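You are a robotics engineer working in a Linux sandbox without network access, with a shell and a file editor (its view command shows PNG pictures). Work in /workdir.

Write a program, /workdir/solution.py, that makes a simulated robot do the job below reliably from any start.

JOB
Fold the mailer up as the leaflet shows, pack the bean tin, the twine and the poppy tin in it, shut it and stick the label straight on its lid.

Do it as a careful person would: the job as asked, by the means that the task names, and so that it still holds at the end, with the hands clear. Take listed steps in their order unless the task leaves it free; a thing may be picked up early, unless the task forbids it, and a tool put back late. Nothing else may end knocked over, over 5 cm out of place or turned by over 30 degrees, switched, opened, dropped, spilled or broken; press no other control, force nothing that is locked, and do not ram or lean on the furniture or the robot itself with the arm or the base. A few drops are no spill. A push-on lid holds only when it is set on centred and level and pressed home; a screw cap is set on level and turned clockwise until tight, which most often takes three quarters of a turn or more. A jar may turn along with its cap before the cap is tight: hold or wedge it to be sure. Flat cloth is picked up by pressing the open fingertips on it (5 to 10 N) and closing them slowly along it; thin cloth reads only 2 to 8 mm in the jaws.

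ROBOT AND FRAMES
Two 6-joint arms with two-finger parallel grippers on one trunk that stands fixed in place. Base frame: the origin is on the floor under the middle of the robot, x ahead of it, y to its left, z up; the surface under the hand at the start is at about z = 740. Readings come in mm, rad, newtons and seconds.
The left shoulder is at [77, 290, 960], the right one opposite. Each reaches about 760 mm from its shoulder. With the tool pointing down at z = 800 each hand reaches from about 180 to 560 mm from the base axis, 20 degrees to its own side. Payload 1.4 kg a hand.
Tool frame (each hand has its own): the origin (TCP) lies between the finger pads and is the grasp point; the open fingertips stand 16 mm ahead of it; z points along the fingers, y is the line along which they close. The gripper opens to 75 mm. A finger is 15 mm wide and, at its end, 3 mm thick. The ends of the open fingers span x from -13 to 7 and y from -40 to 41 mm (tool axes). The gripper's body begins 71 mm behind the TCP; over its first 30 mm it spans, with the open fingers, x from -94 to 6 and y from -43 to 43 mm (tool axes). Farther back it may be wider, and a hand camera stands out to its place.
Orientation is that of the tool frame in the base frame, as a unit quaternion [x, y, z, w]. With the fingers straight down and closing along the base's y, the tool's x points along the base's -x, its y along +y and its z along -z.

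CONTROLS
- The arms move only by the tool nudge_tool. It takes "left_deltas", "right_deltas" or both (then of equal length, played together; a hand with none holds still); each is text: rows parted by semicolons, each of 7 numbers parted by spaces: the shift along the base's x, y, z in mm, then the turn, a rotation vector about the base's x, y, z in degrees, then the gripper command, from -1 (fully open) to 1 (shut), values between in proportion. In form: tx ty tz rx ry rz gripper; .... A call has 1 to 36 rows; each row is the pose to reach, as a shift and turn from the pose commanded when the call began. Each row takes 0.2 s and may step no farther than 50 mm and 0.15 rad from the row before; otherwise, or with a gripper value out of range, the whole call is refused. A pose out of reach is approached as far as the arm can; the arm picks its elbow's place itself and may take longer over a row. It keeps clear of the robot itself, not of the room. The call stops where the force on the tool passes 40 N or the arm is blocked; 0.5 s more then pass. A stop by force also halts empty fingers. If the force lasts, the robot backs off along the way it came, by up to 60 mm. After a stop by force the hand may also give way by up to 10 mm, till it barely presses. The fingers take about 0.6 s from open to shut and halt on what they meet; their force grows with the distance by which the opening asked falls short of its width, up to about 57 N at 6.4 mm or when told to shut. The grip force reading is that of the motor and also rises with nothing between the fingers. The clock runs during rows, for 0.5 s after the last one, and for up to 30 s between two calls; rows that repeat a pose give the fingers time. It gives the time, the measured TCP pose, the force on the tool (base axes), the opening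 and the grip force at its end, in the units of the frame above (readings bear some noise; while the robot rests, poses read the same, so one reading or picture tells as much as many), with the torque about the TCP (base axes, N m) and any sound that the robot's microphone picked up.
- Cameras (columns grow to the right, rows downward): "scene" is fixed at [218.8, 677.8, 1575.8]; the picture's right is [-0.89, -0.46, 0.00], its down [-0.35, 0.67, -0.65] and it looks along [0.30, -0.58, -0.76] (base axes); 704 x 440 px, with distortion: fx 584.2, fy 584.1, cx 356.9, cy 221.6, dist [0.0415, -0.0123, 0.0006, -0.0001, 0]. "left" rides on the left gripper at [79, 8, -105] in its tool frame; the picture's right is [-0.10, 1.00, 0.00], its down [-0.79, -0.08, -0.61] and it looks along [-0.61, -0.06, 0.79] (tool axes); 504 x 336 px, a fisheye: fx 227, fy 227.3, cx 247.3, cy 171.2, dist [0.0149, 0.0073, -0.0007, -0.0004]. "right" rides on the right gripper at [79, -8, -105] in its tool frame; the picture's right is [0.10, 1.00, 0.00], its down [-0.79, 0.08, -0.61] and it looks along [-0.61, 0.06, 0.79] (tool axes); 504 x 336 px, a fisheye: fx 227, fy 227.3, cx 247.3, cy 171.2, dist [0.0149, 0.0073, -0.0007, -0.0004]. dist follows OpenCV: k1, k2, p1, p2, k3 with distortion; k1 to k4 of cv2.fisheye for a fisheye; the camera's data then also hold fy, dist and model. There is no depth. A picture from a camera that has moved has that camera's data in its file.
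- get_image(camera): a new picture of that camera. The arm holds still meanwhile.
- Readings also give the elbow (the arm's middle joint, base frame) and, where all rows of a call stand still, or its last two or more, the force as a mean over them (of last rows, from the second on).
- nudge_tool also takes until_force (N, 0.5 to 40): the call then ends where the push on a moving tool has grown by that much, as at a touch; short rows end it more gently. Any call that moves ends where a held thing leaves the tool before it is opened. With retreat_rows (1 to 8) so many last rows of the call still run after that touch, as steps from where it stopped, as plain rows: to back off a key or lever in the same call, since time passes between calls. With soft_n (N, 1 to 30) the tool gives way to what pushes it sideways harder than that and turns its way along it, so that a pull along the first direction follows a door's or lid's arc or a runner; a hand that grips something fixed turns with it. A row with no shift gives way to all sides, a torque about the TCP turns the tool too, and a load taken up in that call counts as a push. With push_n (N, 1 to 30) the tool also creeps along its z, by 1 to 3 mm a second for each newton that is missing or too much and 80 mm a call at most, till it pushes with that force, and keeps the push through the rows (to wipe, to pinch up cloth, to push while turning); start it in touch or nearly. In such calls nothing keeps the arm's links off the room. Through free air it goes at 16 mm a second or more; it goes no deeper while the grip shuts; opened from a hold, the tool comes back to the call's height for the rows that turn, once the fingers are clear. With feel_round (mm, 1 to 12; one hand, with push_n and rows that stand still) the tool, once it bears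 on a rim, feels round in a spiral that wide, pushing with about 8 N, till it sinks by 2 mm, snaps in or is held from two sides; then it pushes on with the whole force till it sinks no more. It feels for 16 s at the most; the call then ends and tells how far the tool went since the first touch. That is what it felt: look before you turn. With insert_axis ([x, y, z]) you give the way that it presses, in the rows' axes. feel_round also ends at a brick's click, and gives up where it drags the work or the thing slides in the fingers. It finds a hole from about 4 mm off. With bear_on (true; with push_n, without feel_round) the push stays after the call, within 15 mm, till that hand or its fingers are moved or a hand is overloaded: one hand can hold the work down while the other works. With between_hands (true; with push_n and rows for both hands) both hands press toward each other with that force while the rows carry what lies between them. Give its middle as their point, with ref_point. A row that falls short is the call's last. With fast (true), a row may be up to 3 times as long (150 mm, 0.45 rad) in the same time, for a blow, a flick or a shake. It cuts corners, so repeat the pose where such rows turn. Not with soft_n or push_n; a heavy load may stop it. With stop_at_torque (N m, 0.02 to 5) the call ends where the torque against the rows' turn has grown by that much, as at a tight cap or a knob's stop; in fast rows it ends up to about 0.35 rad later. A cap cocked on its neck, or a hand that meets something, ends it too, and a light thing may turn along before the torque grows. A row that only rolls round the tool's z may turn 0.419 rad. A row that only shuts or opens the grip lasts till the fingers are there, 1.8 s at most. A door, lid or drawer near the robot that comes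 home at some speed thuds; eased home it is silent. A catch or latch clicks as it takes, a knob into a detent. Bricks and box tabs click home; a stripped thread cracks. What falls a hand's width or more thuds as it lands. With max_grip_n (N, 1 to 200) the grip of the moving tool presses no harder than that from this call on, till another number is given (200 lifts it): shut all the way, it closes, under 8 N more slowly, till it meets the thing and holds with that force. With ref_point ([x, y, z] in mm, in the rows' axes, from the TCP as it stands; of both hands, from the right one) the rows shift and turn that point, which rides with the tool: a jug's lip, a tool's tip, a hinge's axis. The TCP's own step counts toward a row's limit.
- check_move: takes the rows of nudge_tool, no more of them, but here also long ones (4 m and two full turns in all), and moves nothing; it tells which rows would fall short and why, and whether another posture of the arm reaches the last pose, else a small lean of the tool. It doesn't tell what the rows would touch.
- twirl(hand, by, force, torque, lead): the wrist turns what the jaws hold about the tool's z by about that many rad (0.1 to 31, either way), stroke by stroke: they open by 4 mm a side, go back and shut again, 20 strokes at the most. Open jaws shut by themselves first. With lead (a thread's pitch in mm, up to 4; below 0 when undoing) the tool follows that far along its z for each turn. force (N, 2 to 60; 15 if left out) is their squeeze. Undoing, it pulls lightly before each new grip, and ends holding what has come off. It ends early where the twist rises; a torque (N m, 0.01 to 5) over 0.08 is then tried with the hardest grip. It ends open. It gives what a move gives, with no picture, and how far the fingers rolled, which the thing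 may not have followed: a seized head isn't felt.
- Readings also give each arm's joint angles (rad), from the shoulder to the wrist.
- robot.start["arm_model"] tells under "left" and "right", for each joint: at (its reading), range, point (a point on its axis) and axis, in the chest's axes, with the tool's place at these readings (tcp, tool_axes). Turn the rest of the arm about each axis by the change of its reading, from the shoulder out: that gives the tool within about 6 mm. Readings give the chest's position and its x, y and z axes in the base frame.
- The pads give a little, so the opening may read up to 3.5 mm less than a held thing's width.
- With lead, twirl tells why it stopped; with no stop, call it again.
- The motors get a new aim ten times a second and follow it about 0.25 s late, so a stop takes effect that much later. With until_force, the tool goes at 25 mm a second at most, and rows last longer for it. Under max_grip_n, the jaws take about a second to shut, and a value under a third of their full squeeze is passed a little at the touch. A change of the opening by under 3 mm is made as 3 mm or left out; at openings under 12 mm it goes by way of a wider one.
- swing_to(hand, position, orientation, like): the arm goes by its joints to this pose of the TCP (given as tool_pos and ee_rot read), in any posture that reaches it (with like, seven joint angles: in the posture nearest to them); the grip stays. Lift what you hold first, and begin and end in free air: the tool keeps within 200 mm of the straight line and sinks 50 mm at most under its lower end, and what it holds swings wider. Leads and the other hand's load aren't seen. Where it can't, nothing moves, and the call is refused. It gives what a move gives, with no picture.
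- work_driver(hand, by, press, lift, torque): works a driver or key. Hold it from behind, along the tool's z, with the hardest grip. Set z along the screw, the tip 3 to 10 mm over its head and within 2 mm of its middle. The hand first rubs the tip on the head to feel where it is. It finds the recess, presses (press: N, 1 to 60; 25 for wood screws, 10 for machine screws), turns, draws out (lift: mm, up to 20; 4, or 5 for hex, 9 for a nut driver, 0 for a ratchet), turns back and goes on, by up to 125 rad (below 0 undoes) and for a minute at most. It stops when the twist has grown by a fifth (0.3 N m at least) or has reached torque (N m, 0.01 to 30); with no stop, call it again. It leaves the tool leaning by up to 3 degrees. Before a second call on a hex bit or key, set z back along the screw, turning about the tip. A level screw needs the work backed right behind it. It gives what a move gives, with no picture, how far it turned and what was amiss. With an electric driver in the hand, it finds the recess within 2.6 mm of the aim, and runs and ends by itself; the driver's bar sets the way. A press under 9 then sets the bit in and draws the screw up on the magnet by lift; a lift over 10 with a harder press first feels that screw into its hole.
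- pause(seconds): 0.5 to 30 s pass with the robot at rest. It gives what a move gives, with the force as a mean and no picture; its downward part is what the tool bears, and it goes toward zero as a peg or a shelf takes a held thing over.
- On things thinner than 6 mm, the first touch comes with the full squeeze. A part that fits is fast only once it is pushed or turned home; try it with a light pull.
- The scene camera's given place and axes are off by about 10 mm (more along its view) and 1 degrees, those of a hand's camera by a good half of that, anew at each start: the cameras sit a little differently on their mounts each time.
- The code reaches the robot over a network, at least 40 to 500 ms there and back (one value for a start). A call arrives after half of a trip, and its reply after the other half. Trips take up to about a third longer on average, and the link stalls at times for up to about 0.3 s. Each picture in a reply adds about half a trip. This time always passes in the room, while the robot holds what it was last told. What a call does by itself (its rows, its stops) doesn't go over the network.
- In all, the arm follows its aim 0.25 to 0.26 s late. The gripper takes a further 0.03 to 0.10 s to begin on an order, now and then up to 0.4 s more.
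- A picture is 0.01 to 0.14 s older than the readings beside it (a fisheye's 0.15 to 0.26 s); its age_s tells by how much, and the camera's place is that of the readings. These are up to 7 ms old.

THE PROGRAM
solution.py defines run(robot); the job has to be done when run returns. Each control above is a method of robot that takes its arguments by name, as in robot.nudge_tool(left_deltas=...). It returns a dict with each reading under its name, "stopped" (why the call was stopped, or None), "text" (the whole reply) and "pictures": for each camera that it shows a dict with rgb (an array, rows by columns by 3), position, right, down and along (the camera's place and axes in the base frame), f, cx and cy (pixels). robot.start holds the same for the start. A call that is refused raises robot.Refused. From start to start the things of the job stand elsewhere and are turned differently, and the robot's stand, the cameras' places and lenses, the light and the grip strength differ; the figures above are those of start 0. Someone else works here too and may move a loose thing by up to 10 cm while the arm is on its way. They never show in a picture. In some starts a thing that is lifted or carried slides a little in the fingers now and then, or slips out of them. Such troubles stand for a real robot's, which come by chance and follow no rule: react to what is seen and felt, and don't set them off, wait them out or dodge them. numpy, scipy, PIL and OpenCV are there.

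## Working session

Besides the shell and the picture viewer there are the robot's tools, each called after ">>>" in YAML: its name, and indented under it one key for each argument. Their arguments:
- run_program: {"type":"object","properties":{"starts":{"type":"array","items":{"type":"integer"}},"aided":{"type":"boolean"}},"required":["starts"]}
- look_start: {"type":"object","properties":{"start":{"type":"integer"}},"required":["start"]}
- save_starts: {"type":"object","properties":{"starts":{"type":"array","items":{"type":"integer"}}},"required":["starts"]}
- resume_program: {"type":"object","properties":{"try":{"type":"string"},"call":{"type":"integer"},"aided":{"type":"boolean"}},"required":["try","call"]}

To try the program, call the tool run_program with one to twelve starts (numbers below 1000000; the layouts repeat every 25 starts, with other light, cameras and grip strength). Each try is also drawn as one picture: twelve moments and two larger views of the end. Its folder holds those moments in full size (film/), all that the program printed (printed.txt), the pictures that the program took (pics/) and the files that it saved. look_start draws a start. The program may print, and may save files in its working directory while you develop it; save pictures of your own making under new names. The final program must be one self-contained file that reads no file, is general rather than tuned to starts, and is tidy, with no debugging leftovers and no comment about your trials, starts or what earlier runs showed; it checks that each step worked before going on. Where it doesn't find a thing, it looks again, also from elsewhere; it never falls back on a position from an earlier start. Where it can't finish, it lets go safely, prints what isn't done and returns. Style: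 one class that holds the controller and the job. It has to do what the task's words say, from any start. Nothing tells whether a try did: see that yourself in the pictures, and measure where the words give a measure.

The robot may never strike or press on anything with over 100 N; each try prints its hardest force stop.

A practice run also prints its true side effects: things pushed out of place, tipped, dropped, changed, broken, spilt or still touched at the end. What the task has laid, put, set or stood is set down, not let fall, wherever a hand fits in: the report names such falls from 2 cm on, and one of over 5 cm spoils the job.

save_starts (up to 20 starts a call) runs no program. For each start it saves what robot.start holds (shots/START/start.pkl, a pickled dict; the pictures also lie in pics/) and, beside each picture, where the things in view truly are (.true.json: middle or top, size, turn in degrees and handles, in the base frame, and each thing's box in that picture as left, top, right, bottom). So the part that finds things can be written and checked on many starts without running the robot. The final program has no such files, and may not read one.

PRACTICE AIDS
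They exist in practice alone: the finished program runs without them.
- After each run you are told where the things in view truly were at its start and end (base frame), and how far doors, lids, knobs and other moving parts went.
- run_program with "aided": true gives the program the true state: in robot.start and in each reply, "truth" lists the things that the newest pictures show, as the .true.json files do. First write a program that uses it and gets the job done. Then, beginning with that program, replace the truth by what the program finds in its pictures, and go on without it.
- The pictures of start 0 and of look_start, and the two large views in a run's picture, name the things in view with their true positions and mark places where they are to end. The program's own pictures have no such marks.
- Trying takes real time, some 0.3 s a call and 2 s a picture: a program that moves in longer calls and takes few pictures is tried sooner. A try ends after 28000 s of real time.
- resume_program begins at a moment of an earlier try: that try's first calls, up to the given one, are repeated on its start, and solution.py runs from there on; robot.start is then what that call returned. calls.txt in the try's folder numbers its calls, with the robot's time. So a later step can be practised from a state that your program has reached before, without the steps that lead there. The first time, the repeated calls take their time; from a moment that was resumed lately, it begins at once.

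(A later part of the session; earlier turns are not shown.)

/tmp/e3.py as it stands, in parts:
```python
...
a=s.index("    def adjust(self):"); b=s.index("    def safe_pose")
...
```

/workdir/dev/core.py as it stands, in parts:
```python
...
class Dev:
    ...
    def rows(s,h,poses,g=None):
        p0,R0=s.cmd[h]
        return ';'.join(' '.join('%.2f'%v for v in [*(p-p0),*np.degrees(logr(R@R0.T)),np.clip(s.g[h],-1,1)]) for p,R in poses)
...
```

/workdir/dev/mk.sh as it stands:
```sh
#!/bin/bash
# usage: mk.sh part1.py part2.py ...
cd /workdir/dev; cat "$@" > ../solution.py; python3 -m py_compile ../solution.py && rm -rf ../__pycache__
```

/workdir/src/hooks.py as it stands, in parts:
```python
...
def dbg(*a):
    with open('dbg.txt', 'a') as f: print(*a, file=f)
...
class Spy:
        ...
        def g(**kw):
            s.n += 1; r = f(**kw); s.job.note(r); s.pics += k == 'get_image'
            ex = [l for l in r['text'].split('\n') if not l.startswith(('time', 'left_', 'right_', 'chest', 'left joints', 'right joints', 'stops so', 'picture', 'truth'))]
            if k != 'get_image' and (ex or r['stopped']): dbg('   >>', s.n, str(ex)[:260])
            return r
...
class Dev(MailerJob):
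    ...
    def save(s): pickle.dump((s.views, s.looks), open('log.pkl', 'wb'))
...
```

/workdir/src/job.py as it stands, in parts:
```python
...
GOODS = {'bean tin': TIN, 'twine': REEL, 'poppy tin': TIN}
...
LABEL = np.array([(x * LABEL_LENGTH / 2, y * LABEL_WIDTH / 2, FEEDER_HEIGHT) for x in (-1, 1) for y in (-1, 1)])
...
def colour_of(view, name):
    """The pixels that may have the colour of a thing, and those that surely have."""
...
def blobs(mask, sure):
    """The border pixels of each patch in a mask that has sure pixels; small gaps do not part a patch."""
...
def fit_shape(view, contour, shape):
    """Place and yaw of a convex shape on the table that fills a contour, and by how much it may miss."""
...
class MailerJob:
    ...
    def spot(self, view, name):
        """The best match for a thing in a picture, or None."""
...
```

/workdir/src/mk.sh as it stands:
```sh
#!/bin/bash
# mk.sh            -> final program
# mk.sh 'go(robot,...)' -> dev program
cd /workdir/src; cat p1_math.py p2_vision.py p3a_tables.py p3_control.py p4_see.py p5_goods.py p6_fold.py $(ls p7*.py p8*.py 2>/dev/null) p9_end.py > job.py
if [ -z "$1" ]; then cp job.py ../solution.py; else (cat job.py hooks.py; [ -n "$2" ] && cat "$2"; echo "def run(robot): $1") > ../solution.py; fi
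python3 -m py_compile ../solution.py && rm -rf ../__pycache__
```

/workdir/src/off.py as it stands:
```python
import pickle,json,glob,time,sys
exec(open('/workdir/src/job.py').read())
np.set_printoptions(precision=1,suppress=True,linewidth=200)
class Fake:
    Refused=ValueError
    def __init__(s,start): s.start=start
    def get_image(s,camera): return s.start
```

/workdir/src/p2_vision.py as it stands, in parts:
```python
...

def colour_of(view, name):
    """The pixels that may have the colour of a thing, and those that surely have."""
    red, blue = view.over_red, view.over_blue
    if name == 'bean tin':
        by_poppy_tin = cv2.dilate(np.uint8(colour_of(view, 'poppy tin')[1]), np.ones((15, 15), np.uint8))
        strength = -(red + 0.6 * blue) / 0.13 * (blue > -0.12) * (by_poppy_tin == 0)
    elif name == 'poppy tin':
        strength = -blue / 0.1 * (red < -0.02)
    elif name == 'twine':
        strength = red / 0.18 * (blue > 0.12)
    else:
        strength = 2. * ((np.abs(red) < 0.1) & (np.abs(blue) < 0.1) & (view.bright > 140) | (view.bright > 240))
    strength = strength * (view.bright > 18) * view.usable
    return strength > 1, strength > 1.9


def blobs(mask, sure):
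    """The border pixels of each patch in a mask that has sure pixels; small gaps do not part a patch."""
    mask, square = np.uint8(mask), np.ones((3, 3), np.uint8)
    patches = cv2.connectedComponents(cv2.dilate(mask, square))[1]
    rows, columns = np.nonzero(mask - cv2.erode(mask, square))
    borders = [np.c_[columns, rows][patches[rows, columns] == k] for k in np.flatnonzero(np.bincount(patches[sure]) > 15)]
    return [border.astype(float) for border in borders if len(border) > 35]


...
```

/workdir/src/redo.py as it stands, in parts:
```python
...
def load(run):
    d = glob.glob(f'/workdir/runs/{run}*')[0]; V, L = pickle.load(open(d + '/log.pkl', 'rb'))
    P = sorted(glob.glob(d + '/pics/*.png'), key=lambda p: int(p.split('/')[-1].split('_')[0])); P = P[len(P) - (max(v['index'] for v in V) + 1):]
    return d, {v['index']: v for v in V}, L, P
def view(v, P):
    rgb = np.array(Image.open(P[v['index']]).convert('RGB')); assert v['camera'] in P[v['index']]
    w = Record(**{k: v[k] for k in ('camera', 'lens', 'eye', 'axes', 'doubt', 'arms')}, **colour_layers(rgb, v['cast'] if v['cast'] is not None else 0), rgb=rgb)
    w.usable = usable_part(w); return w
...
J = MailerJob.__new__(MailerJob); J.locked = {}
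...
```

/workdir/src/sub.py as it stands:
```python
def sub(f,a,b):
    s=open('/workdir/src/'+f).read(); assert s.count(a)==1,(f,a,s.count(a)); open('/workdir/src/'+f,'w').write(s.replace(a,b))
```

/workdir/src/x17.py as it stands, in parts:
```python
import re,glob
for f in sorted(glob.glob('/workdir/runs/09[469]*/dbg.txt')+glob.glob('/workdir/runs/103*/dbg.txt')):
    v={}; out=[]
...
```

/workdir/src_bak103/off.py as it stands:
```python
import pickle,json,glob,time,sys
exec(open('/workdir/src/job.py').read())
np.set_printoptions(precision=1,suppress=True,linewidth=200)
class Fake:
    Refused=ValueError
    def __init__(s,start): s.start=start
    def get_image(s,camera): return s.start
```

```bash
cd /workdir/src; cat > x18.py <<'E'
import sys; A=sys.argv[:]; sys.argv=sys.argv[:1]
src=open('/workdir/src/redo.py').read().split("if __name__")[0]; exec(src)
d,V,L,P=load(A[1]); name=A[2]; rows=[]
for c in A[3:]:
    v=[v for v in V.values() if v['call']==int(c)][0]; w=view(v,P); m,s=colour_of(w,name)
    im=w.rgb.copy(); im[m]=(0,255,255); im[s]=(255,0,255)
    rows.append(np.hstack([cv2.resize(a,(int(a.shape[1]*336/a.shape[0]),336)) for a in (w.rgb,im)])[:,:1008]); print(c,v['camera'],v['cast'])
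    J.state=v['state']
    for b in blobs(m,s&m): f=fit_shape(w,b,GOODS.get(name,LABEL)); print('  ',len(b),f.place,round(f.yaw),round(f.miss,1))
Image.fromarray(np.vstack(rows)).save('/tmp/a.png')
E
python3 x18.py 108_start3 'bean tin' 511 515
```

```text
Traceback (most recent call last):
  File "/workdir/src/x18.py", line 5, in <module>
    v=[v for v in V.values() if v['call']==int(c)][0]; w=view(v,P); m,s=colour_of(w,name)
      ~~~~~~~~~~~~~~~~~~~~~~~~~~~~~~~~~~~~~~~~~~~~^^^
IndexError: list index out of range
```

View /tmp/a.png

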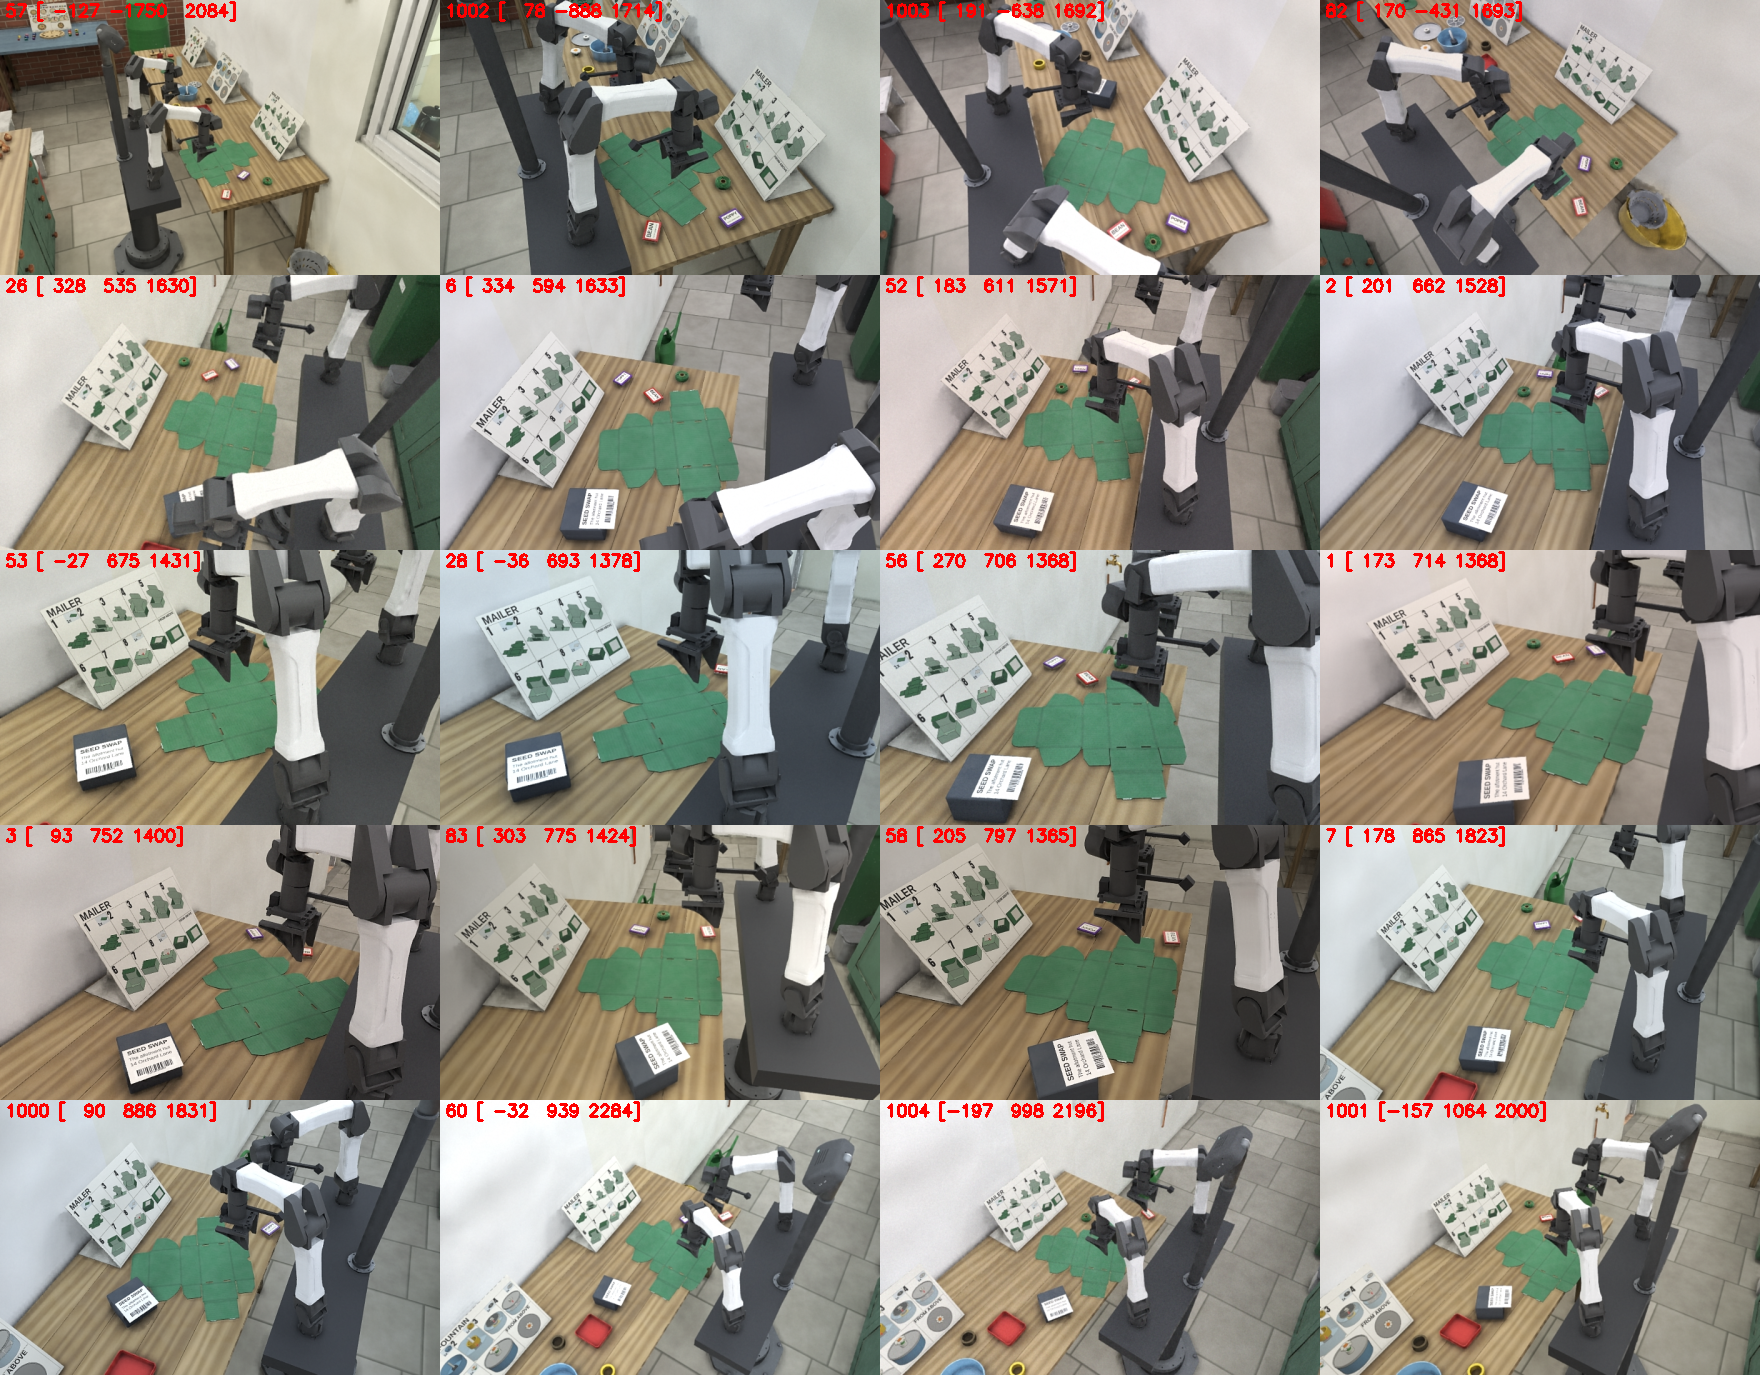

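```bash
cd /workdir/src; sed -i "s/v=\[v for v in V.values() if v\['call'\]==int(c)\]\[0\]/v=min(V.values(),key=lambda v:abs(v['call']-int(c)))/; s/print(c,v/print(v['call'],v/" x18.py; python3 x18.py 108_start3 'bean tin' 511 515; python3 - <<'E'
import pickle
import sys
exec(open('/workdir/src/off.py').read())
V,L=pickle.load(open('/workdir/runs/108_start3/log.pkl','rb')); print([(v['call'],v['camera'][0]) for v in V][-50:])
E
```

```text
514 right [ 0.1 -0. ]
   85 [-3579.5  4870.4   740. ] -54 1942.2
   64 [1120.6 4317.5  740. ] 78 1016.6
   51 [-101793.7  121331.4     740. ] -50 237424.5
515 left [0. 0.]
   97 [ -760.2 -1044.9   740. ] 50 246.0
   369 [-102224.7 -120588.8     740. ] 50 240232.8
   114 [ -60912.7 -139918.6     740. ] 66 224046.2
[(426, 'l'), (427, 's'), (454, 'l'), (455, 'r'), (456, 's'), (462, 'l'), (463, 'r'), (464, 's'), (468, 'l'), (469, 'r'), (470, 's'), (477, 'l'), (478, 'r'), (479, 's'), (507, 'r'), (508, 'l'), (509, 's'), (511, 'r'), (513, 's'), (515, 'r'), (517, 'r'), (519, 's'), (521, 'r'), (523, 'r'), (525, 's'), (527, 'r'), (529, 'r'), (531, 's'), (533, 'r'), (535, 'r'), (537, 's'), (539, 'r'), (546, 'r'), (547, 'l'), (548, 's'), (550, 'r'), (552, 's'), (554, 'r'), (556, 'r'), (558, 's'), (560, 'r'), (562, 'r'), (564, 's'), (566, 'r'), (568, 'r'), (570, 's'), (572, 'r'), (574, 'r'), (576, 's'), (578, 'r')]
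```

```bash
cd /workdir/src; sed -i "s|d = glob.glob(f'/workdir/runs/{run}\*')\[0\]|d = sorted(glob.glob(f'/workdir/runs/{run}*'))[0]|" redo.py; python3 x18.py 108_start3 'bean tin' 511 515
```

```text
511 right [-0.  0.]
   57 [ 530.8 -268.9  740. ] 87 14.8
515 right [-0.  0.]
   309 [ 497. -266.  740.] -1 3.3
```

View /tmp/a.png

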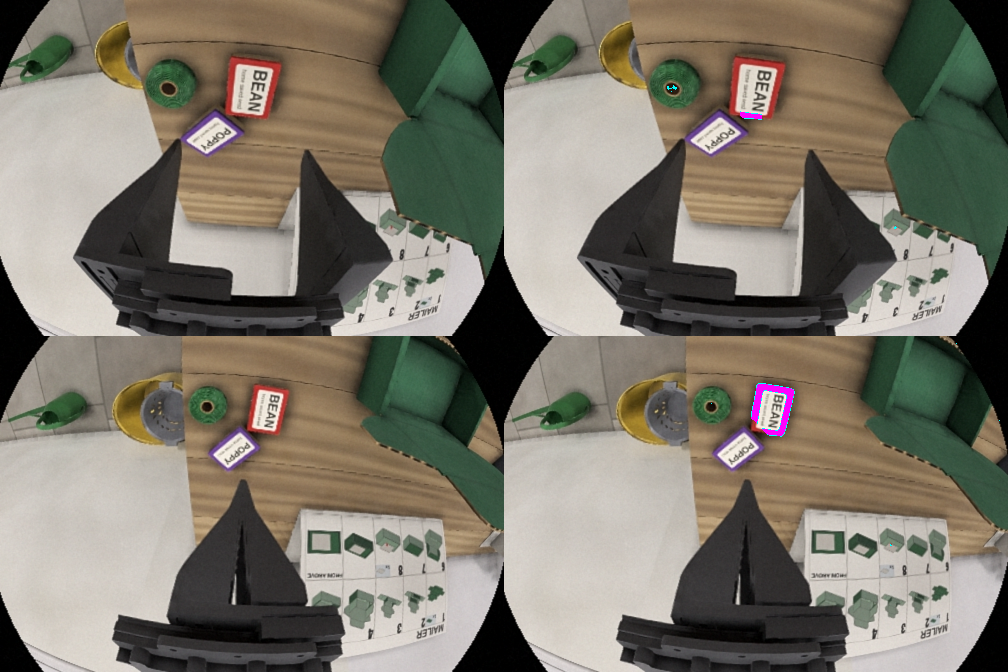

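```bash
cd /workdir/src; sed -n '/^def colour_layers/,/^def /p' p2_vision.py; sed -n '/^def usable_part/,/^def /p' p2_vision.py; cat > /tmp/y.py <<'E'
import sys; sys.argv=sys.argv[:1]
exec(open('/workdir/src/redo.py').read().split("if __name__")[0])
d,V,L,P=load('108_start3'); v=[v for v in V.values() if v['call']==511][0]; w=view(v,P)
s=colour_of(w,'poppy tin')[1]; print('usable',w.usable[55:120,225:285].mean(),'poppy sure in tin',s[55:115,232:285].sum())
for r,c in zip(*np.nonzero(s[55:115,232:285])): print(r+55,c+232,w.rgb[r+55,c+232],w.over_red[r+55,c+232],w.over_blue[r+55,c+232])
print(w.rgb[132,190:200],w.over_red[132,190:200]*100,w.over_blue[132,190:200]*100)
E
python3 /tmp/y.py | (head -14; echo ...; tail -14)
```

```text
def colour_layers(rgb, cast):
    """Images that tell green card, wood and the rest apart."""
    smooth, tint = tints(rgb)
    over_red, over_blue = np.moveaxis(tint - cast, -1, 0).astype(np.float32)
    bright = smooth[..., 1]
    green = (over_red > 0.22) & (over_blue > 0.07) & (bright > 22)
    wood = (over_red < -0.05) & (over_red > -0.35) & (over_blue > 0.11) & (over_blue < 0.6) & (bright > 35)
    return dict(over_red=over_red, over_blue=over_blue, bright=bright, green=green, wood=wood,
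                excess=bright * (1 - np.exp(-over_red)))


def usable_part(view):
def usable_part(view):
    """The picture without its rim and without the gripper that carries the camera."""
    blind = np.pad(np.zeros(np.subtract(view.green.shape, 2), bool), 1, constant_values=True)
    if view.camera != 'scene':
        dark = np.uint8((view.bright < 105) & ~view.green & ~view.wood)
        dark = cv2.connectedComponents(cv2.morphologyEx(dark, cv2.MORPH_OPEN, np.ones((5, 5), np.uint8)))[1]
        own = np.unique(dark[-8, [20, dark.shape[1] // 2, -20]])
        blind |= np.isin(dark, own[own > 0])
    return np.float32(cv2.dilate(np.uint8(blind), np.ones((9, 9), np.uint8)) == 0)


def map_points():
usable 0.39615384 poppy sure in tin 0
[[103  64 142]
 [102  63 144]
 [105  67 146]
 [101  67 139]
 [118  87 145]
 [158 133 174]
 [205 186 209]
 [243 229 234]
 [244 235 229]
 [242 234 225]] [-41.2 -41.4 -38.3 -32.  -22.5 -13.4  -7.4  -3.8  -1.7  -0.7] [-79.6 -81.  -76.7 -66.2 -48.2 -30.  -17.1  -8.6  -3.8  -1.6]
...
```

```bash
cd /workdir/src; sed -n '/^def tints/,/^def /p' p2_vision.py; python3 - <<'E'
from sub import sub
sub('p2_vision.py',"        dark = np.uint8((view.bright < 105) & ~view.green & ~view.wood)\n","        dark = np.uint8((view.bright < 105) & ~view.green & ~view.wood & (np.minimum(view.over_red, view.over_blue) > -0.3))\n")
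E
./mk.sh; cat > /tmp/y.py <<'E'
import sys; sys.argv=sys.argv[:1]
exec(open('/workdir/src/redo.py').read().split("if __name__")[0])
new=usable_part
import inspect
src=open('/workdir/src/p2_vision.py').read(); src=src[src.index('def usable_part'):src.index('def map_points')].replace('> -0.3))','> -9))'); g=dict(globals()); exec(src,g); old=g['usable_part']
out=[]
for run in sorted(glob.glob('/workdir/runs/108_*')+glob.glob('/workdir/runs/103_*')):
    d,V,L,P=load(run.split('/')[-1]); n=0
    for v in V.values():
        if v['camera']=='scene': continue
        w=view(v,P); diff=(new(w)!=old(w))
        if diff.sum()>100:
            n+=1; im=w.rgb.copy(); im[diff]=im[diff]//2+np.uint8([0,127,127]); out.append((diff.sum(),run[-12:],v['call'],im))
    print(run[-12:],n,end='; ')
out.sort(key=lambda o:-o[0]); print([o[:3] for o in out[:40]])
seen=set(); pick=[]
for o in out:
    if (o[1],o[2]//60) not in seen: seen.add((o[1],o[2]//60)); pick.append(o[3])
pick=(pick+[0*pick[0]]*6)[:6]
Image.fromarray(np.vstack([np.hstack(pick[:3]),np.hstack(pick[3:])])).save('/tmp/a.png')
E
python3 /tmp/y.py; python3 x18.py 108_start3 'bean tin' 511 515 517 523; python3 /tmp/y.py >/dev/null
```

```text
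def tints(rgb):
    smooth = cv2.GaussianBlur(rgb.astype(np.float32), (0, 0), 0.7) + 4
    return smooth, np.log(smooth[..., 1:2] / smooth[..., ::2])


def colour_cast(view, rgb):
/103_start12 79; /103_start13 125; /103_start14 127; /103_start15 96; /103_start16 124; /103_start17 105; /103_start57 137; /103_start60 112; /108_start10 110; /108_start14 128; /108_start15 127; s/108_start3 92; /108_start37 111; /108_start39 122; /108_start40 130; s/108_start6 103; [(np.int64(46851), '/103_start16', 331), (np.int64(46719), '/103_start15', 128), (np.int64(36934), '/108_start15', 152), (np.int64(36119), '/108_start40', 148), (np.int64(35683), '/103_start13', 572), (np.int64(33115), '/103_start13', 546), (np.int64(32868), '/108_start14', 15), (np.int64(32277), 's/108_start6', 512), (np.int64(32064), '/108_start14', 630), (np.int64(31712), 's/108_start6', 519), (np.int64(31150), '/103_start14', 15), (np.int64(30608), '/103_start17', 503), (np.int64(30555), '/103_start17', 461), (np.int64(28419), '/108_start39', 15), (np.int64(28023), 's/108_start3', 364), (np.int64(25579), '/103_start13', 15), (np.int64(24545), '/103_start16', 681), (np.int64(22186), '/103_start16', 684), (np.int64(18947), '/108_start40', 800), (np.int64(18914), '/108_start40', 797), (np.int64(18425), '/103_start13', 711), (np.int64(18239), '/108_start14', 786), (np.int64(18132), '/103_start13', 714), (np.int64(17958), '/108_start14', 789), (np.int64(17701), '/108_start15', 723), (np.int64(17283), '/108_start15', 720), (np.int64(16741), '/103_start60', 276), (np.int64(16634), '/103_start60', 614), (np.int64(16244), '/103_start60', 617), (np.int64(16152), '/103_start57', 151), (np.int64(15979), '/103_start16', 642), (np.int64(15964), '/103_start16', 666), (np.int64(15854), '/103_start15', 9), (np.int64(14091), '/103_start17',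 149), (np.int64(13151), '/103_start60', 25), (np.int64(12658), '/108_start37', 708), (np.int64(12180), '/103_start60', 367), (np.int64(12131), '/108_start39', 740), (np.int64(12030), '/103_start13', 696), (np.int64(12005), '/103_start17', 636)]
511 right [-0.  0.]
   406 [ 494.9 -265.9  740. ] -1 2.7
515 right [-0.  0.]
   309 [ 497. -266.  740.] -1 3.3
517 right [-0.  0.]
   388 [ 492.3 -266.8  740. ] -1 2.9
523 right [-0.  0.]
   386 [ 490.2 -266.5  740. ] -1 3.1
```

View /tmp/a.png

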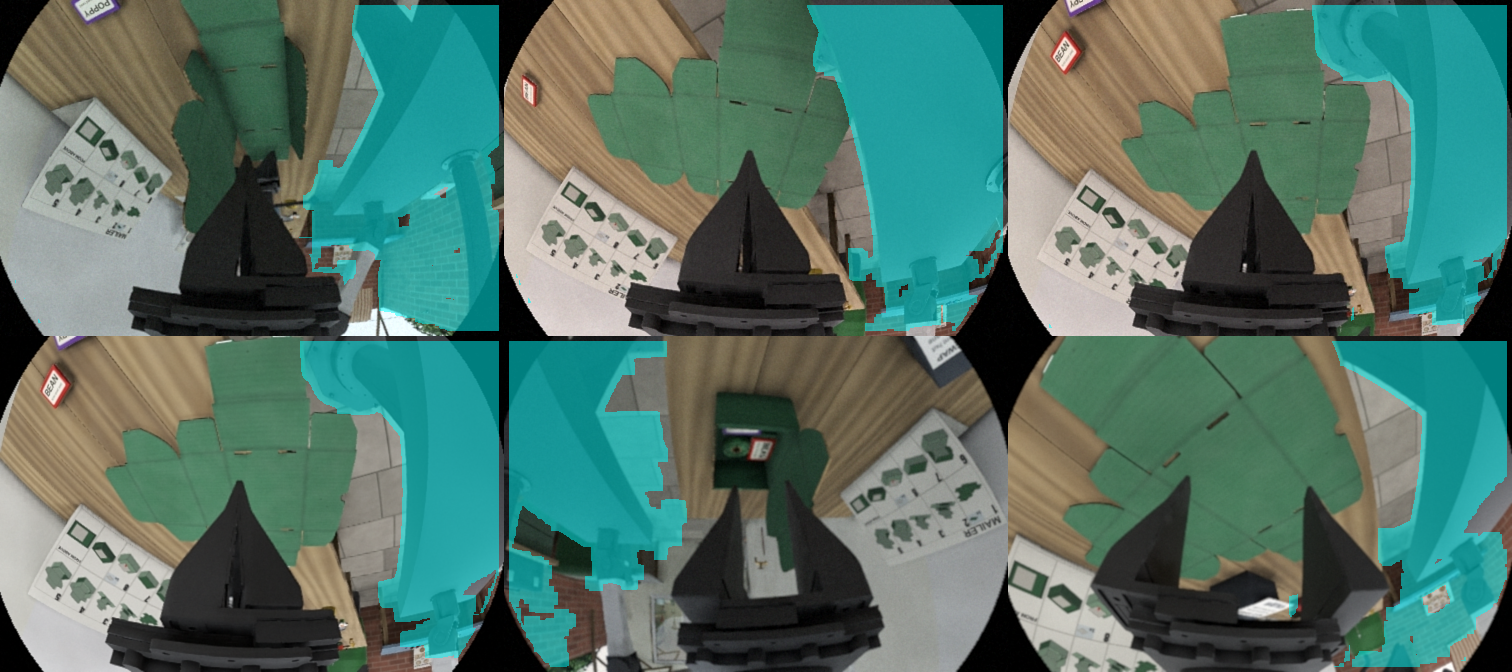

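```bash
cd /workdir/src; python3 - <<'E'
from sub import sub
sub('p2_vision.py',"        dark = np.uint8((view.bright < 105) & ~view.green & ~view.wood & (np.minimum(view.over_red, view.over_blue) > -0.3))\n","        dark = np.uint8((view.bright < 105) & ~view.green & ~view.wood)\n")
sub('p2_vision.py',"    strength = strength * (view.bright > 18) * view.usable\n","    strength = strength * (view.bright > 18) * ((view.usable > 0) | (strength > 3))\n")
E
./mk.sh; cat > x19.py <<'E'
import sys; A=sys.argv[1:]; sys.argv=sys.argv[:1]
exec(open('/workdir/src/redo.py').read().split("if __name__")[0])
new=colour_of
src=open('/workdir/src/p2_vision.py').read(); src=src[src.index('def colour_of'):src.index('def blobs')].replace('(strength > 3)','(strength > 300)'); g=dict(globals()); exec(src,g); old=g['colour_of']
for run in sorted(sum([glob.glob(f'/workdir/runs/{a}_*') for a in A],[])):
    d,V,L,P=load(run.split('/')[-1]); J.table=Record(near=170,right=-480,far=830)
    calls={}
    for l in open(d+'/dbg.txt'):
        p=l.split()
        if len(p)>3 and p[1]=='spot' and p[2]!='label': calls.setdefault(int(p[0]),[]).append(p[2]+(' tin' if p[3]=='tin' else ''))
    for v in V.values():
        for name in calls.get(v['call'],[]):
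            if v['camera']=='scene': continue
            w=view(v,P); J.state=v['state']; r=[]
            for colour_of in (old,new):
                f=J.spot(w,name); t=v['things'].get(name)
                r.append(f and (round(f.miss,1), t and round(float(np.linalg.norm((f.place-t[0])[:2])),1)))
            if r[0]!=r[1]: print(run[-11:],v['call'],name,[x and (float(x[0]),x[1]) for x in r])
E
python3 x19.py 108 103
```

```text
/108_start3 511 bean tin [(14.8, 33.3), (2.8, 2.8)]
/108_start3 517 bean tin [(15.0, 30.8), (3.0, 4.8)]
/108_start3 523 bean tin [(14.9, 27.9), (3.1, 7.2)]
/108_start3 529 bean tin [(14.9, 29.0), (3.1, 6.5)]
/108_start3 535 bean tin [(14.9, 29.1), (3.1, 6.7)]
/108_start3 550 bean tin [(15.0, 33.4), (2.9, 2.6)]
/108_start3 556 bean tin [(14.9, 31.4), (3.1, 4.1)]
/108_start3 562 bean tin [(15.6, 31.5), (3.1, 5.0)]
/108_start3 568 bean tin [(15.0, 30.7), (2.9, 4.7)]
/108_start3 574 bean tin [(14.8, 32.5), (2.9, 3.2)]
108_start40 85 twine [(2.7, 237.1), (2.0, 237.0)]
```

```bash
cd /workdir; for s in 14 15 39 40 37 6 10; do echo "== $s"; grep -h "SETBACK\|LOOK FAILED\|GOODS\|LABEL\|learn failed\|>>.*\(force\|thud\|blocked\|fell\|left the\)" runs/108_start$s/dbg.txt | cut -c1-200; grep MARK runs/108_start$s/dbg.txt | awk '{printf "%s ",$4}'; echo; cat runs/108_start$s/printed.txt; done
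```

```text
== 14
   >> 261 ['stopped in row 11 (right hand): the force on the tool passed its limit at 40 N (the readings are from after the stop); the commanded pose is now the measured one']
GOODS [ 35. -25.  11.] [-16. -26.  12.] [-9. 41. 11.]
   >> 713 ['stopped in row 2 (left hand): the held thing left the tool; the commanded pose is now the measured one']
GOODS [ 34. -28.  11.] [-18. -27.  12.] [-9. 42. 11.]
755 LABEL seen (array([ 5.8, -2.3]), np.float64(-1.2)) true [np.float64(4.0), np.float64(0.4), np.float64(-0.9), 91.3] [350.7 -32.6  -4.8]
761 LABEL seen (array([0.9, 2.7]), np.float64(0.0)) true [np.float64(-3.0), np.float64(-0.3), np.float64(0.1), 91.2] [351.9 -32.2  -5. ]
789 LABEL seen (array([-3. ,  0.4]), np.float64(0.6)) true [np.float64(-3.5), np.float64(6.7), np.float64(0.6), 91.2] [352.5 -32.8  -4.7]
167 367 386 406 480 520 579 627 685 727 768 793 
== 15
   >> 82 ['stopped in row 3 (right hand): the arm was blocked (hand on something outside); the commanded pose is now the measured one']
GOODS [ 36. -29.  11.] [-19. -30.  12.] [-12.  40.  11.]
   >> 641 ['stopped in row 1 (left hand): the held thing left the tool; the commanded pose is now the measured one']
GOODS [ 35. -30.  11.] [-16. -32.  12.] [-6. 43. 11.]
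683 LABEL seen (array([9.1, 0.5]), np.float64(-0.5)) true [np.float64(10.1), np.float64(-1.6), np.float64(-0.7), 87.2] [335.8 -35.3  -1.7]
689 LABEL seen (array([ 5.7, -3.1]), np.float64(-0.9)) true [np.float64(7.2), np.float64(-3.7), np.float64(-0.7), 87.2] [336.4 -34.1  -1.5]
695 LABEL seen (array([-0.6,  0.9]), np.float64(1.2)) true [np.float64(0.9), np.float64(3.0), np.float64(1.3), 87.1] [337.2 -33.5  -2. ]
723 LABEL seen (array([ 0.8, -7.3]), np.float64(-0.4)) true [np.float64(2.0), np.float64(0.1), np.float64(0.3), 91.2] [340.1 -34.1  -2. ]
240 308 327 347 421 461 519 567 613 655 702 727 
== 39
GOODS [ 35. -33.  11.] [-16. -26.  12.] [-13.  39.  11.]
GOODS [ 34. -34.  11.] [-18. -26.  12.] [-15.  41.  11.]
709 LABEL seen (array([-4.6,  4.4]), np.float64(0.4)) true [np.float64(-4.2), np.float64(7.9), np.float64(-1.3), 88.2] [357.1 -27.1  -2.1]
715 LABEL seen (array([-0.9, -1.4]), np.float64(-0.5)) true [np.float64(-2.0), np.float64(-1.1), np.float64(-2.3), 88.1] [357.2 -28.3  -1.9]
743 LABEL seen (array([ -0.6, -11.1]), np.float64(-1.0)) true [np.float64(-0.0), np.float64(1.0), np.float64(-0.3), 91.2] [360.4 -24.4  -1.6]
167 302 321 341 415 455 524 586 644 684 722 747 
== 40
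   >> 80 ['stopped in row 3 (right hand): the arm was blocked; the commanded pose is now the measured one']
GOODS [ 36. -30.  11.] [-16. -30.  12.] [-9. 40. 11.]
GOODS [ 34. -31.  11.] [-18. -29.  12.] [-10.  40.  11.]
766 LABEL seen (array([-3.4, -6.5]), np.float64(-0.6)) true [np.float64(2.3), np.float64(-2.8), np.float64(-0.7), 91.1] [362.6 -29.8  -4.7]
772 LABEL seen (array([-0.1,  1.8]), np.float64(0.3)) true [np.float64(5.7), np.float64(2.7), np.float64(-0.7), 91.1] [362.4 -29.3  -4.6]
800 LABEL seen (array([ 3.3, -1. ]), np.float64(0.2)) true [np.float64(4.5), np.float64(5.5), np.float64(0.8), 91.2] [360.8 -28.5  -4.4]
236 388 407 427 501 540 598 655 701 741 779 804 
== 37
GOODS [ 37. -25.  11.] [-15. -27.  12.] [-13.  39.  11.]
GOODS [ 33. -23.  11.] [-18. -25.  12.] [-15.  42.  11.]
674 LABEL seen (array([-8.4,  3.5]), np.float64(-1.5)) true [np.float64(-6.0), np.float64(4.9), np.float64(-2.4), 91.2] [377.3 -31.1  -0.7]
680 LABEL seen (array([ 1.8, -0.7]), np.float64(0.8)) true [np.float64(4.0), np.float64(-1.0), np.float64(-1.4), 91.1] [377.5 -30.5  -0.5]
708 LABEL seen (array([ 1.2, -3.5]), np.float64(0.5)) true [np.float64(2.0), np.float64(3.0), np.float64(0.6), 91.1] [375.2 -31.4  -0.3]
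154 296 315 335 409 449 516 564 610 649 687 712 
== 6
GOODS [ 36. -28.  11.] [-15. -25.  12.] [-9. 40. 11.]
GOODS [ 35. -29.  11.] [-16. -26.  12.] [-11.  41.  11.]
620 LABEL seen (array([-1.1,  1.4]), np.float64(-0.7)) true [np.float64(-0.8), np.float64(4.0), np.float64(-0.3), 90.8] [375.4 -27.3   2.5]
648 LABEL seen (array([-2.1, -7.2]), np.float64(-0.4)) true [np.float64(-2.0), np.float64(0.1), np.float64(0.7), 91.2] [374.2 -27.3   2.4]
181 253 272 292 366 406 459 509 555 595 627 652 
== 10
   >> 85 ['stopped in row 9 (right hand): the held thing left the tool; the commanded pose is now the measured one']
GOODS [ 36. -32.  11.] [-15. -27.  12.] [-13.  40.  11.]
GOODS [ 33. -33.  11.] [-20. -29.  12.] [-17.  41.  11.]
650 LABEL seen (array([-1.7,  3.4]), np.float64(5.2)) true [np.float64(1.1), np.float64(6.0), np.float64(3.9), 90.2] [371.4 -24.3   2.1]
656 LABEL seen (array([0.7, 7.4]), np.float64(-1.1)) true [np.float64(2.1), np.float64(3.0), np.float64(-2.1), 90.1] [371.6 -24.9   2.4]
662 LABEL seen (array([ 2. , -2.2]), np.float64(0.9)) true [np.float64(3.9), np.float64(-5.1), np.float64(-0.1), 90.0] [371.6 -25.7   2.1]
690 LABEL seen (array([ -0. , -11.5]), np.float64(-0.0)) true [np.float64(0.9), np.float64(-4.0), np.float64(0.3), 91.1] [372.6 -22.4   2.6]
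184 290 309 329 397 436 489 539 585 625 669 694 
```

```bash
cd /workdir; for s in 15 40; do echo "== $s"; sed -n '7,45p' runs/108_start$s/dbg.txt | grep -v LOOK | cut -c1-190 | head -24; done; echo == 10; grep -n -B3 -A6 ">> 85" runs/108_start10/dbg.txt | cut -c1-190; echo == 14; grep -B6 -A6 ">> 261" runs/108_start14/dbg.txt | cut -c1-190; sed -n 90,166p src/p6_fold.py
```

```text
== 15
63 spot bean tin scene (array([ 563.8, -288.7]), 44, np.float64(3.0)) err (array([2.3, 1.9]), 1)
64 spot twine scene (array([ 741.8, -393.4]), -2, np.float64(3.1)) err (array([3., 1.]), -12)
65 spot poppy tin scene (array([ 467.3, -439. ]), -21, np.float64(2.6)) err (array([2.9, 0.8]), 3)
66 spot label scene (array([587.6, 273.5]), -1, np.float64(4.4)) err (array([1.3, 2.8]), 1)
67 overlook l [-230. -114.  227.] err [-1. 10.  9.] op 0 
68 spot label left (array([572.2, 270.1]), -2, np.float64(2.3)) err (array([-14. ,  -0.7]), 0)
69 park l [-221. -375.  240.] err [ 7. -5. -3.] op 0 
71 spot bean tin right (array([ 563.7, -291.2]), 44, np.float64(1.0)) err (array([ 2.3, -0.6]), 1)
77 set_aside r [ 329. -330.   58.] err [11. -5. -1.] op 68 
79 spot twine right (array([ 748.5, -393.1]), -19, np.float64(1.2)) err (array([9.7, 1.3]), -29)
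   >> 82 ['stopped in row 3 (right hand): the arm was blocked (hand on something outside); the commanded pose is now the measured one']
87 spot twine right (array([ 509.1, -327.7]), -19, np.float64(0.9)) err (array([-232.6,   67.6]), -29)
89 spot twine right (array([ 508.1, -326.3]), -71, np.float64(1.0)) err (array([-233.7,   69. ]), -81)
102 park l [-237. -369.  249.] err [-8.  3.  6.] op 0 
116 drag r [-42. -67.  10.] err [-2. -1.  7.] op 0 
179 park l [-135.  486.  238.] err [-5. -4. -5.] op 0 
calibrated {'left': '47.8', 'right': '0.9', 'scene': '0.1'} [392.2 -65.2  -0.9] ([479.0, 32.0, 741.0], 237.0)
    left lag [ 7.4 29.9 16.2 17.1 18.3 17.7] bias [-0.3 -2.1 -3.   0.9  0.7 -0.3] foot [10.  -2.8 -8.1] cam [-3.6  0.6  0.3]
    right lag [ 7.4 24.5 15.2 16.2 17.  16.8] bias [-0.6 -4.3 -0.4 -1.8  0.  -0.2] foot [-11.8   1.7  -1.9] cam [0.6 3.  3.1]
MARK prepare call 240 real 457
276 grip l [ -7. 218.  -6.] err [-5.  1. -6.] op 75 F [-1.  0. 20.] 
277 grip l [ -7. 219.  -6.] err [-6.  1. -6.] op 75 F [-1. -2. 19.] 
278 grip l [ -7. 219.  -6.] err [-5.  4. -6.] op 72 F [-1.  1. 19.] 
279 grip l [ -7. 218.  -6.] err [-6.  5. -6.] op 69 F [-0.  1. 19.] 
== 40
63 spot bean tin scene (array([ 559.7, -298.2]), 44, np.float64(2.3)) err (array([1.8, 1.3]), 1)
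64 spot twine scene (array([ 735.3, -404.9]), 27, np.float64(2.1)) err (array([1.5, 1. ]), 17)
65 spot poppy tin scene (array([ 461.5, -446.7]), -24, np.float64(1.9)) err (array([2.8, 0.7]), 0)
66 spot label scene (array([591.9, 261.5]), -3, np.float64(3.1)) err (array([1. , 0.1]), -1)
69 spot bean tin right (array([ 559.5, -298.7]), 43, np.float64(1.0)) err (array([1.6, 0.9]), 0)
75 set_aside r [ 317. -331.   57.] err [ 6. -5. -2.] op 68 
77 spot twine right (array([ 745.7, -403.2]), 49, np.float64(1.2)) err (array([11.9,  2.6]), 39)
79 draw_nearer r [ 220. -461.   22.] err [-2. -2.  7.] op 0 
   >> 80 ['stopped in row 3 (right hand): the arm was blocked; the commanded pose is now the measured one']
85 spot twine right (array([ 504.9, -351.9]), -21, np.float64(2.7)) err (array([-230.9,   53.9]), -31)
87 spot twine right (array([ 501.4, -354.1]), -89, np.float64(1.0)) err (array([-234.3,   51.8]), 81)
113 drag r [-42. -66.  12.] err [-2. -0.  9.] op 0 
143 drag r [  -0. -178.   11.] err [-0. -2.  8.] op 0 
calibrated {'left': '61.5', 'right': '1.1', 'scene': '0.0'} [401.2 -54.3   5. ] ([479.0, 32.0, 741.0], 237.0)
    left lag [ 6.6 28.2 14.7 17.  18.2 18.4] bias [-0.2 -3.9 -4.3  1.   1.  -0.6] foot [ 6.6 -2.9 -6.5] cam [-0.6  2.9 -3.3]
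    right lag [ 6.4 26.6 15.8 16.6 18.1 17.7] bias [-0.5 -3.2 -0.4 -1.4 -1.4  0.3] foot [-6.2  1.1 -0.4] cam [-4.4  5.8  6.9]
MARK prepare call 236 real 499
272 grip r [ -8. 216.   3.] err [-2.  7. -2.] op 69 F [ 1.  2. 16.] 
284 grip l [ -5. 218.  -5.] err [-5.  2. -6.] op 75 F [-1. -1. 18.] 
285 grip l [ -5. 219.  -5.] err [-5.  3. -6.] op 75 F [-1. -0. 18.] 
286 grip l [ -5. 219.  -6.] err [-5.  5. -6.] op 72 F [-0. -0. 19.] 
287 grip l [ -6. 218.  -6.] err [-6.  8. -6.] op 67 F [-1.  1. 19.] 
288 grip l [ -6. 219.  -6.] err [-6. 10. -6.] op 66 F [ 0.  2. 19.] 
293 grip l [ -6. 216.  -6.] err [-1.  9. -2.] op 70 F [-1.  4. 21.] 
== 10
15-70 spot label scene (array([581.7, 409.7]), 11, np.float64(1.8)) err (array([ 1.9, -0.8]), 1)
16-73 spot bean tin right (array([ 377.7, -298.5]), 61, np.float64(1.1)) err (array([-2.4, -2.9]), 0)
17-81 spot poppy tin right (array([ 555.7, -177.1]), 72, np.float64(1.3)) err (array([ 2.3, -2.1]), 0)
18:   >> 85 ['stopped in row 9 (right hand): the held thing left the tool; the commanded pose is now the measured one']
19-87 set_aside r [ 41. 403.  62.] err [5. 5. 4.] op 68 
20-89 spot poppy tin scene (array([ 512.1, -283. ]), 39, np.float64(6.1)) err (array([  4.4, -22.3]), -6)
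21-91 overlook r [ 52. 338. 221.] err [ 6. -7.  2.] op 0 
22-92 spot poppy tin right (array([ 512.2, -259.9]), 46, np.float64(1.3)) err (array([4.5, 0.7]), 1)
23-94 spot poppy tin right (array([ 519.3, -252. ]), 45, np.float64(1.5)) err (array([11.6,  8.6]), 0)
24-105 LOOK r 567 0.98  | off:  | 
== 14
253 grip r [104. 120.  -3.] err [ 3. -3. -3.] op 72 F [ 5. -1. 16.] yaw=4
256 grip r [ 96. 120.  -2.] err [ 0. -0. -1.] op 74 F [ 5. -2. 16.] back=-3 front=16 x=351 tilt=2
257 grip r [ 96. 120.  -2.] err [ 0. -1. -1.] op 74 F [ 4. -2. 16.] lid=2
258 grip r [ 98. 120.  -3.] err [ 4. -0. -2.] op 71 F [ 5. -1. 15.] back=-1 front=18 x=354 tilt=0
259 grip r [ 97. 120.  -3.] err [ 6. -0. -2.] op 66 F [ 5. -1. 16.] lid=0
260 grip r [ 96. 120.  -3.] err [ 8. -0. -2.] op 65 F [ 7. -0. 15.] Rbe=0 x=356
   >> 261 ['stopped in row 11 (right hand): the force on the tool passed its limit at 40 N (the readings are from after the stop); the commanded pose is now the measured one']
265 look r [-17. 174. 174.] err [-2. -1.  4.] op 75 Rbe=4 x=369 y=-77 yaw=9
268 LOOK r 651 0.97 back=-0 base=0 | off:  | 
277 rise r [  21. -175.   97.] err [ 5. -3. -2.] op 0 x=395 y=-63 yaw=1
281 LOOK r 647 0.98  | off: y-2 | 
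286 rise r [73. 10. 96.] err [ 4. -1. -3.] op 0 x=373 y=-69 yaw=-1
290 LOOK r 642 0.98  | off: y-2 | 
    def prise(self, hand, edge, inward, lean, top, length, spare):
        """Turn a flat panel up with one finger outside its free edge and the other pressing on its crease."""
        inward, edge, upright = np.r_[inward, 0.], np.r_[edge, 0.], leaning(lean)
        axis, half = np.cross(UP, inward), FULL_GAP / 2

        def load(angle, arm, force, moment=0):
            push = -force * unit(UP - 0.3 * about(axis, angle) @ upright[:, 2])
            return dict(push=push, twist=np.cross(about(axis, angle) @ inward * arm / 1000, push) + axis * moment)

        def turned(foot, arm, angle, **more):
            """The hand tilted about a point on its closing line, `arm` inward of its middle."""
            return step(foot - about(axis, angle) @ inward * arm, about(axis, angle) @ upright, **more)

        def tilt():
            closing = self.site(hand)[1].T @ self.pose(hand)[1][:, 1]
            return -np.degrees(np.arcsin(closing[2] * np.sign(closing @ inward)))

        def closing_line(arm):
            return self.where(hand) + about(axis, tilt()) @ inward * arm

        def grip():
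            """Stand on the outer finger, tilt till the inner one bears too, and close till the edge is caught."""
            arm, slope = -self.opening(hand) / 2, -4.5
            foot = closing_line(arm)
            self.anchor(hand, turned=True)
            self.move(hand, turned(foot, arm, -6, **load(0, -30, 14), rows=4),
                      turned(foot, -half, slope, **load(0, -15, 20), gap=FULL_GAP, rows=4))
            for aim, bearing, gap in PRISE_STEPS:
                slope += np.clip(aim - tilt(), 0.2, 1.5)
                self.move(hand, turned(foot + inward * (FULL_GAP - gap) / 2, -half, slope, **load(0, bearing, 20), rows=2),
                          step(gap=gap), max_grip_n=14)
                if self.reading[hand + '_grip_force'] > 9:
                    return

        overhangs = self.waypoint(hand, edge)['tip'][0] < self.table.near - 4
        foot, arm = (edge + inward * 70, half) if overhangs else (edge - inward * spare, -half)
        self.fly(hand, turned(foot, arm, -9)['at'] + 70 * UP, about(axis, -9) @ upright, FULL_GAP)
        self.move(hand, turned(foot + 22 * UP, arm, -9), turned(foot + 12 * UP, arm, -9, pace=4))
        foot -= 0.8 * (closing_line(arm) - foot) * [1, 1, 0]
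        self.move(hand, turned(foot - 3 * UP, arm, -9, pace=3))
        if overhangs:
            self.anchor(hand, turned=True)
            self.move(hand, step(**load(0, half, 18), rows=2), step(gap=52, rows=2), max_grip_n=14)
        else:
            grip()
            if self.opening(hand) < length - 3.5:
                grip()
        start, gap = tilt(), self.opening(hand)
        self.anchor(hand, turned=True)
        arm = max(gap, length) - gap / 2
        foot = closing_line(arm)
        self.move(hand, turned(foot, arm, start, **load(start, 0.7 * arm, 17), gap=max(0, gap - 15), rows=3),
                  *(turned(foot, arm, angle, **load(angle, arm, 17 - angle / 20, 0.15), rows=2 if angle == 3 else 1)
                    for angle in (3, *np.linspace(8, top, int(top / 5.5)))), wait(2), max_grip_n=12)
        self.move(hand, step(gap=FULL_GAP), max_grip_n=200)
        self.move(hand, step(push=NO_PUSH, rows=2), turned(foot + 22 * UP, arm, top - 8), turned(foot + 110 * UP, arm, 0, pace=25))

    def break_crease(self, hand, crease, edge, inward, lean, top, length):
        def act(attempt):
            if not self.near(self.work_x, self.work_y, (22, 26, 7)):
                self.bring(self.work_x, self.work_y)
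            self.fly(OTHER[hand], *HIGH_VIEW)
            self.prise(hand, edge, inward, lean, top, length, (5, 8, 3)[attempt % 3])
            self.look(hand, LOW_VIEW, {crease: (-4, 40), **({'base': (0, 28)} if crease == 'back' else {})})

        self.until(f'the {crease} crease is not broken', lambda: self.angle(crease) > 9, act, 14)

    def break_creases(self):
        """Lift the edges off the table a little, so that a finger can get under them."""
        self.look('right', LOW_VIEW)
        self.break_crease('right', 'front', (-134.3, 70), (1, 0), (0, 10, -90), 45, 73)
        for hand in ('right', 'left'):
            self.break_crease(hand, hand + ' inner', (0, STRIP_END), (0, -1), (14, 0, 0), 50, 70.5)
        self.break_crease('right', 'back', (131.4, 123), (-1, 0), (0, -5, -90), 62, 70)
        self.bring(np.clip(self.angle('x'), 372, 390), self.work_y)
        self.fly('left', *HIGH_VIEW)
```

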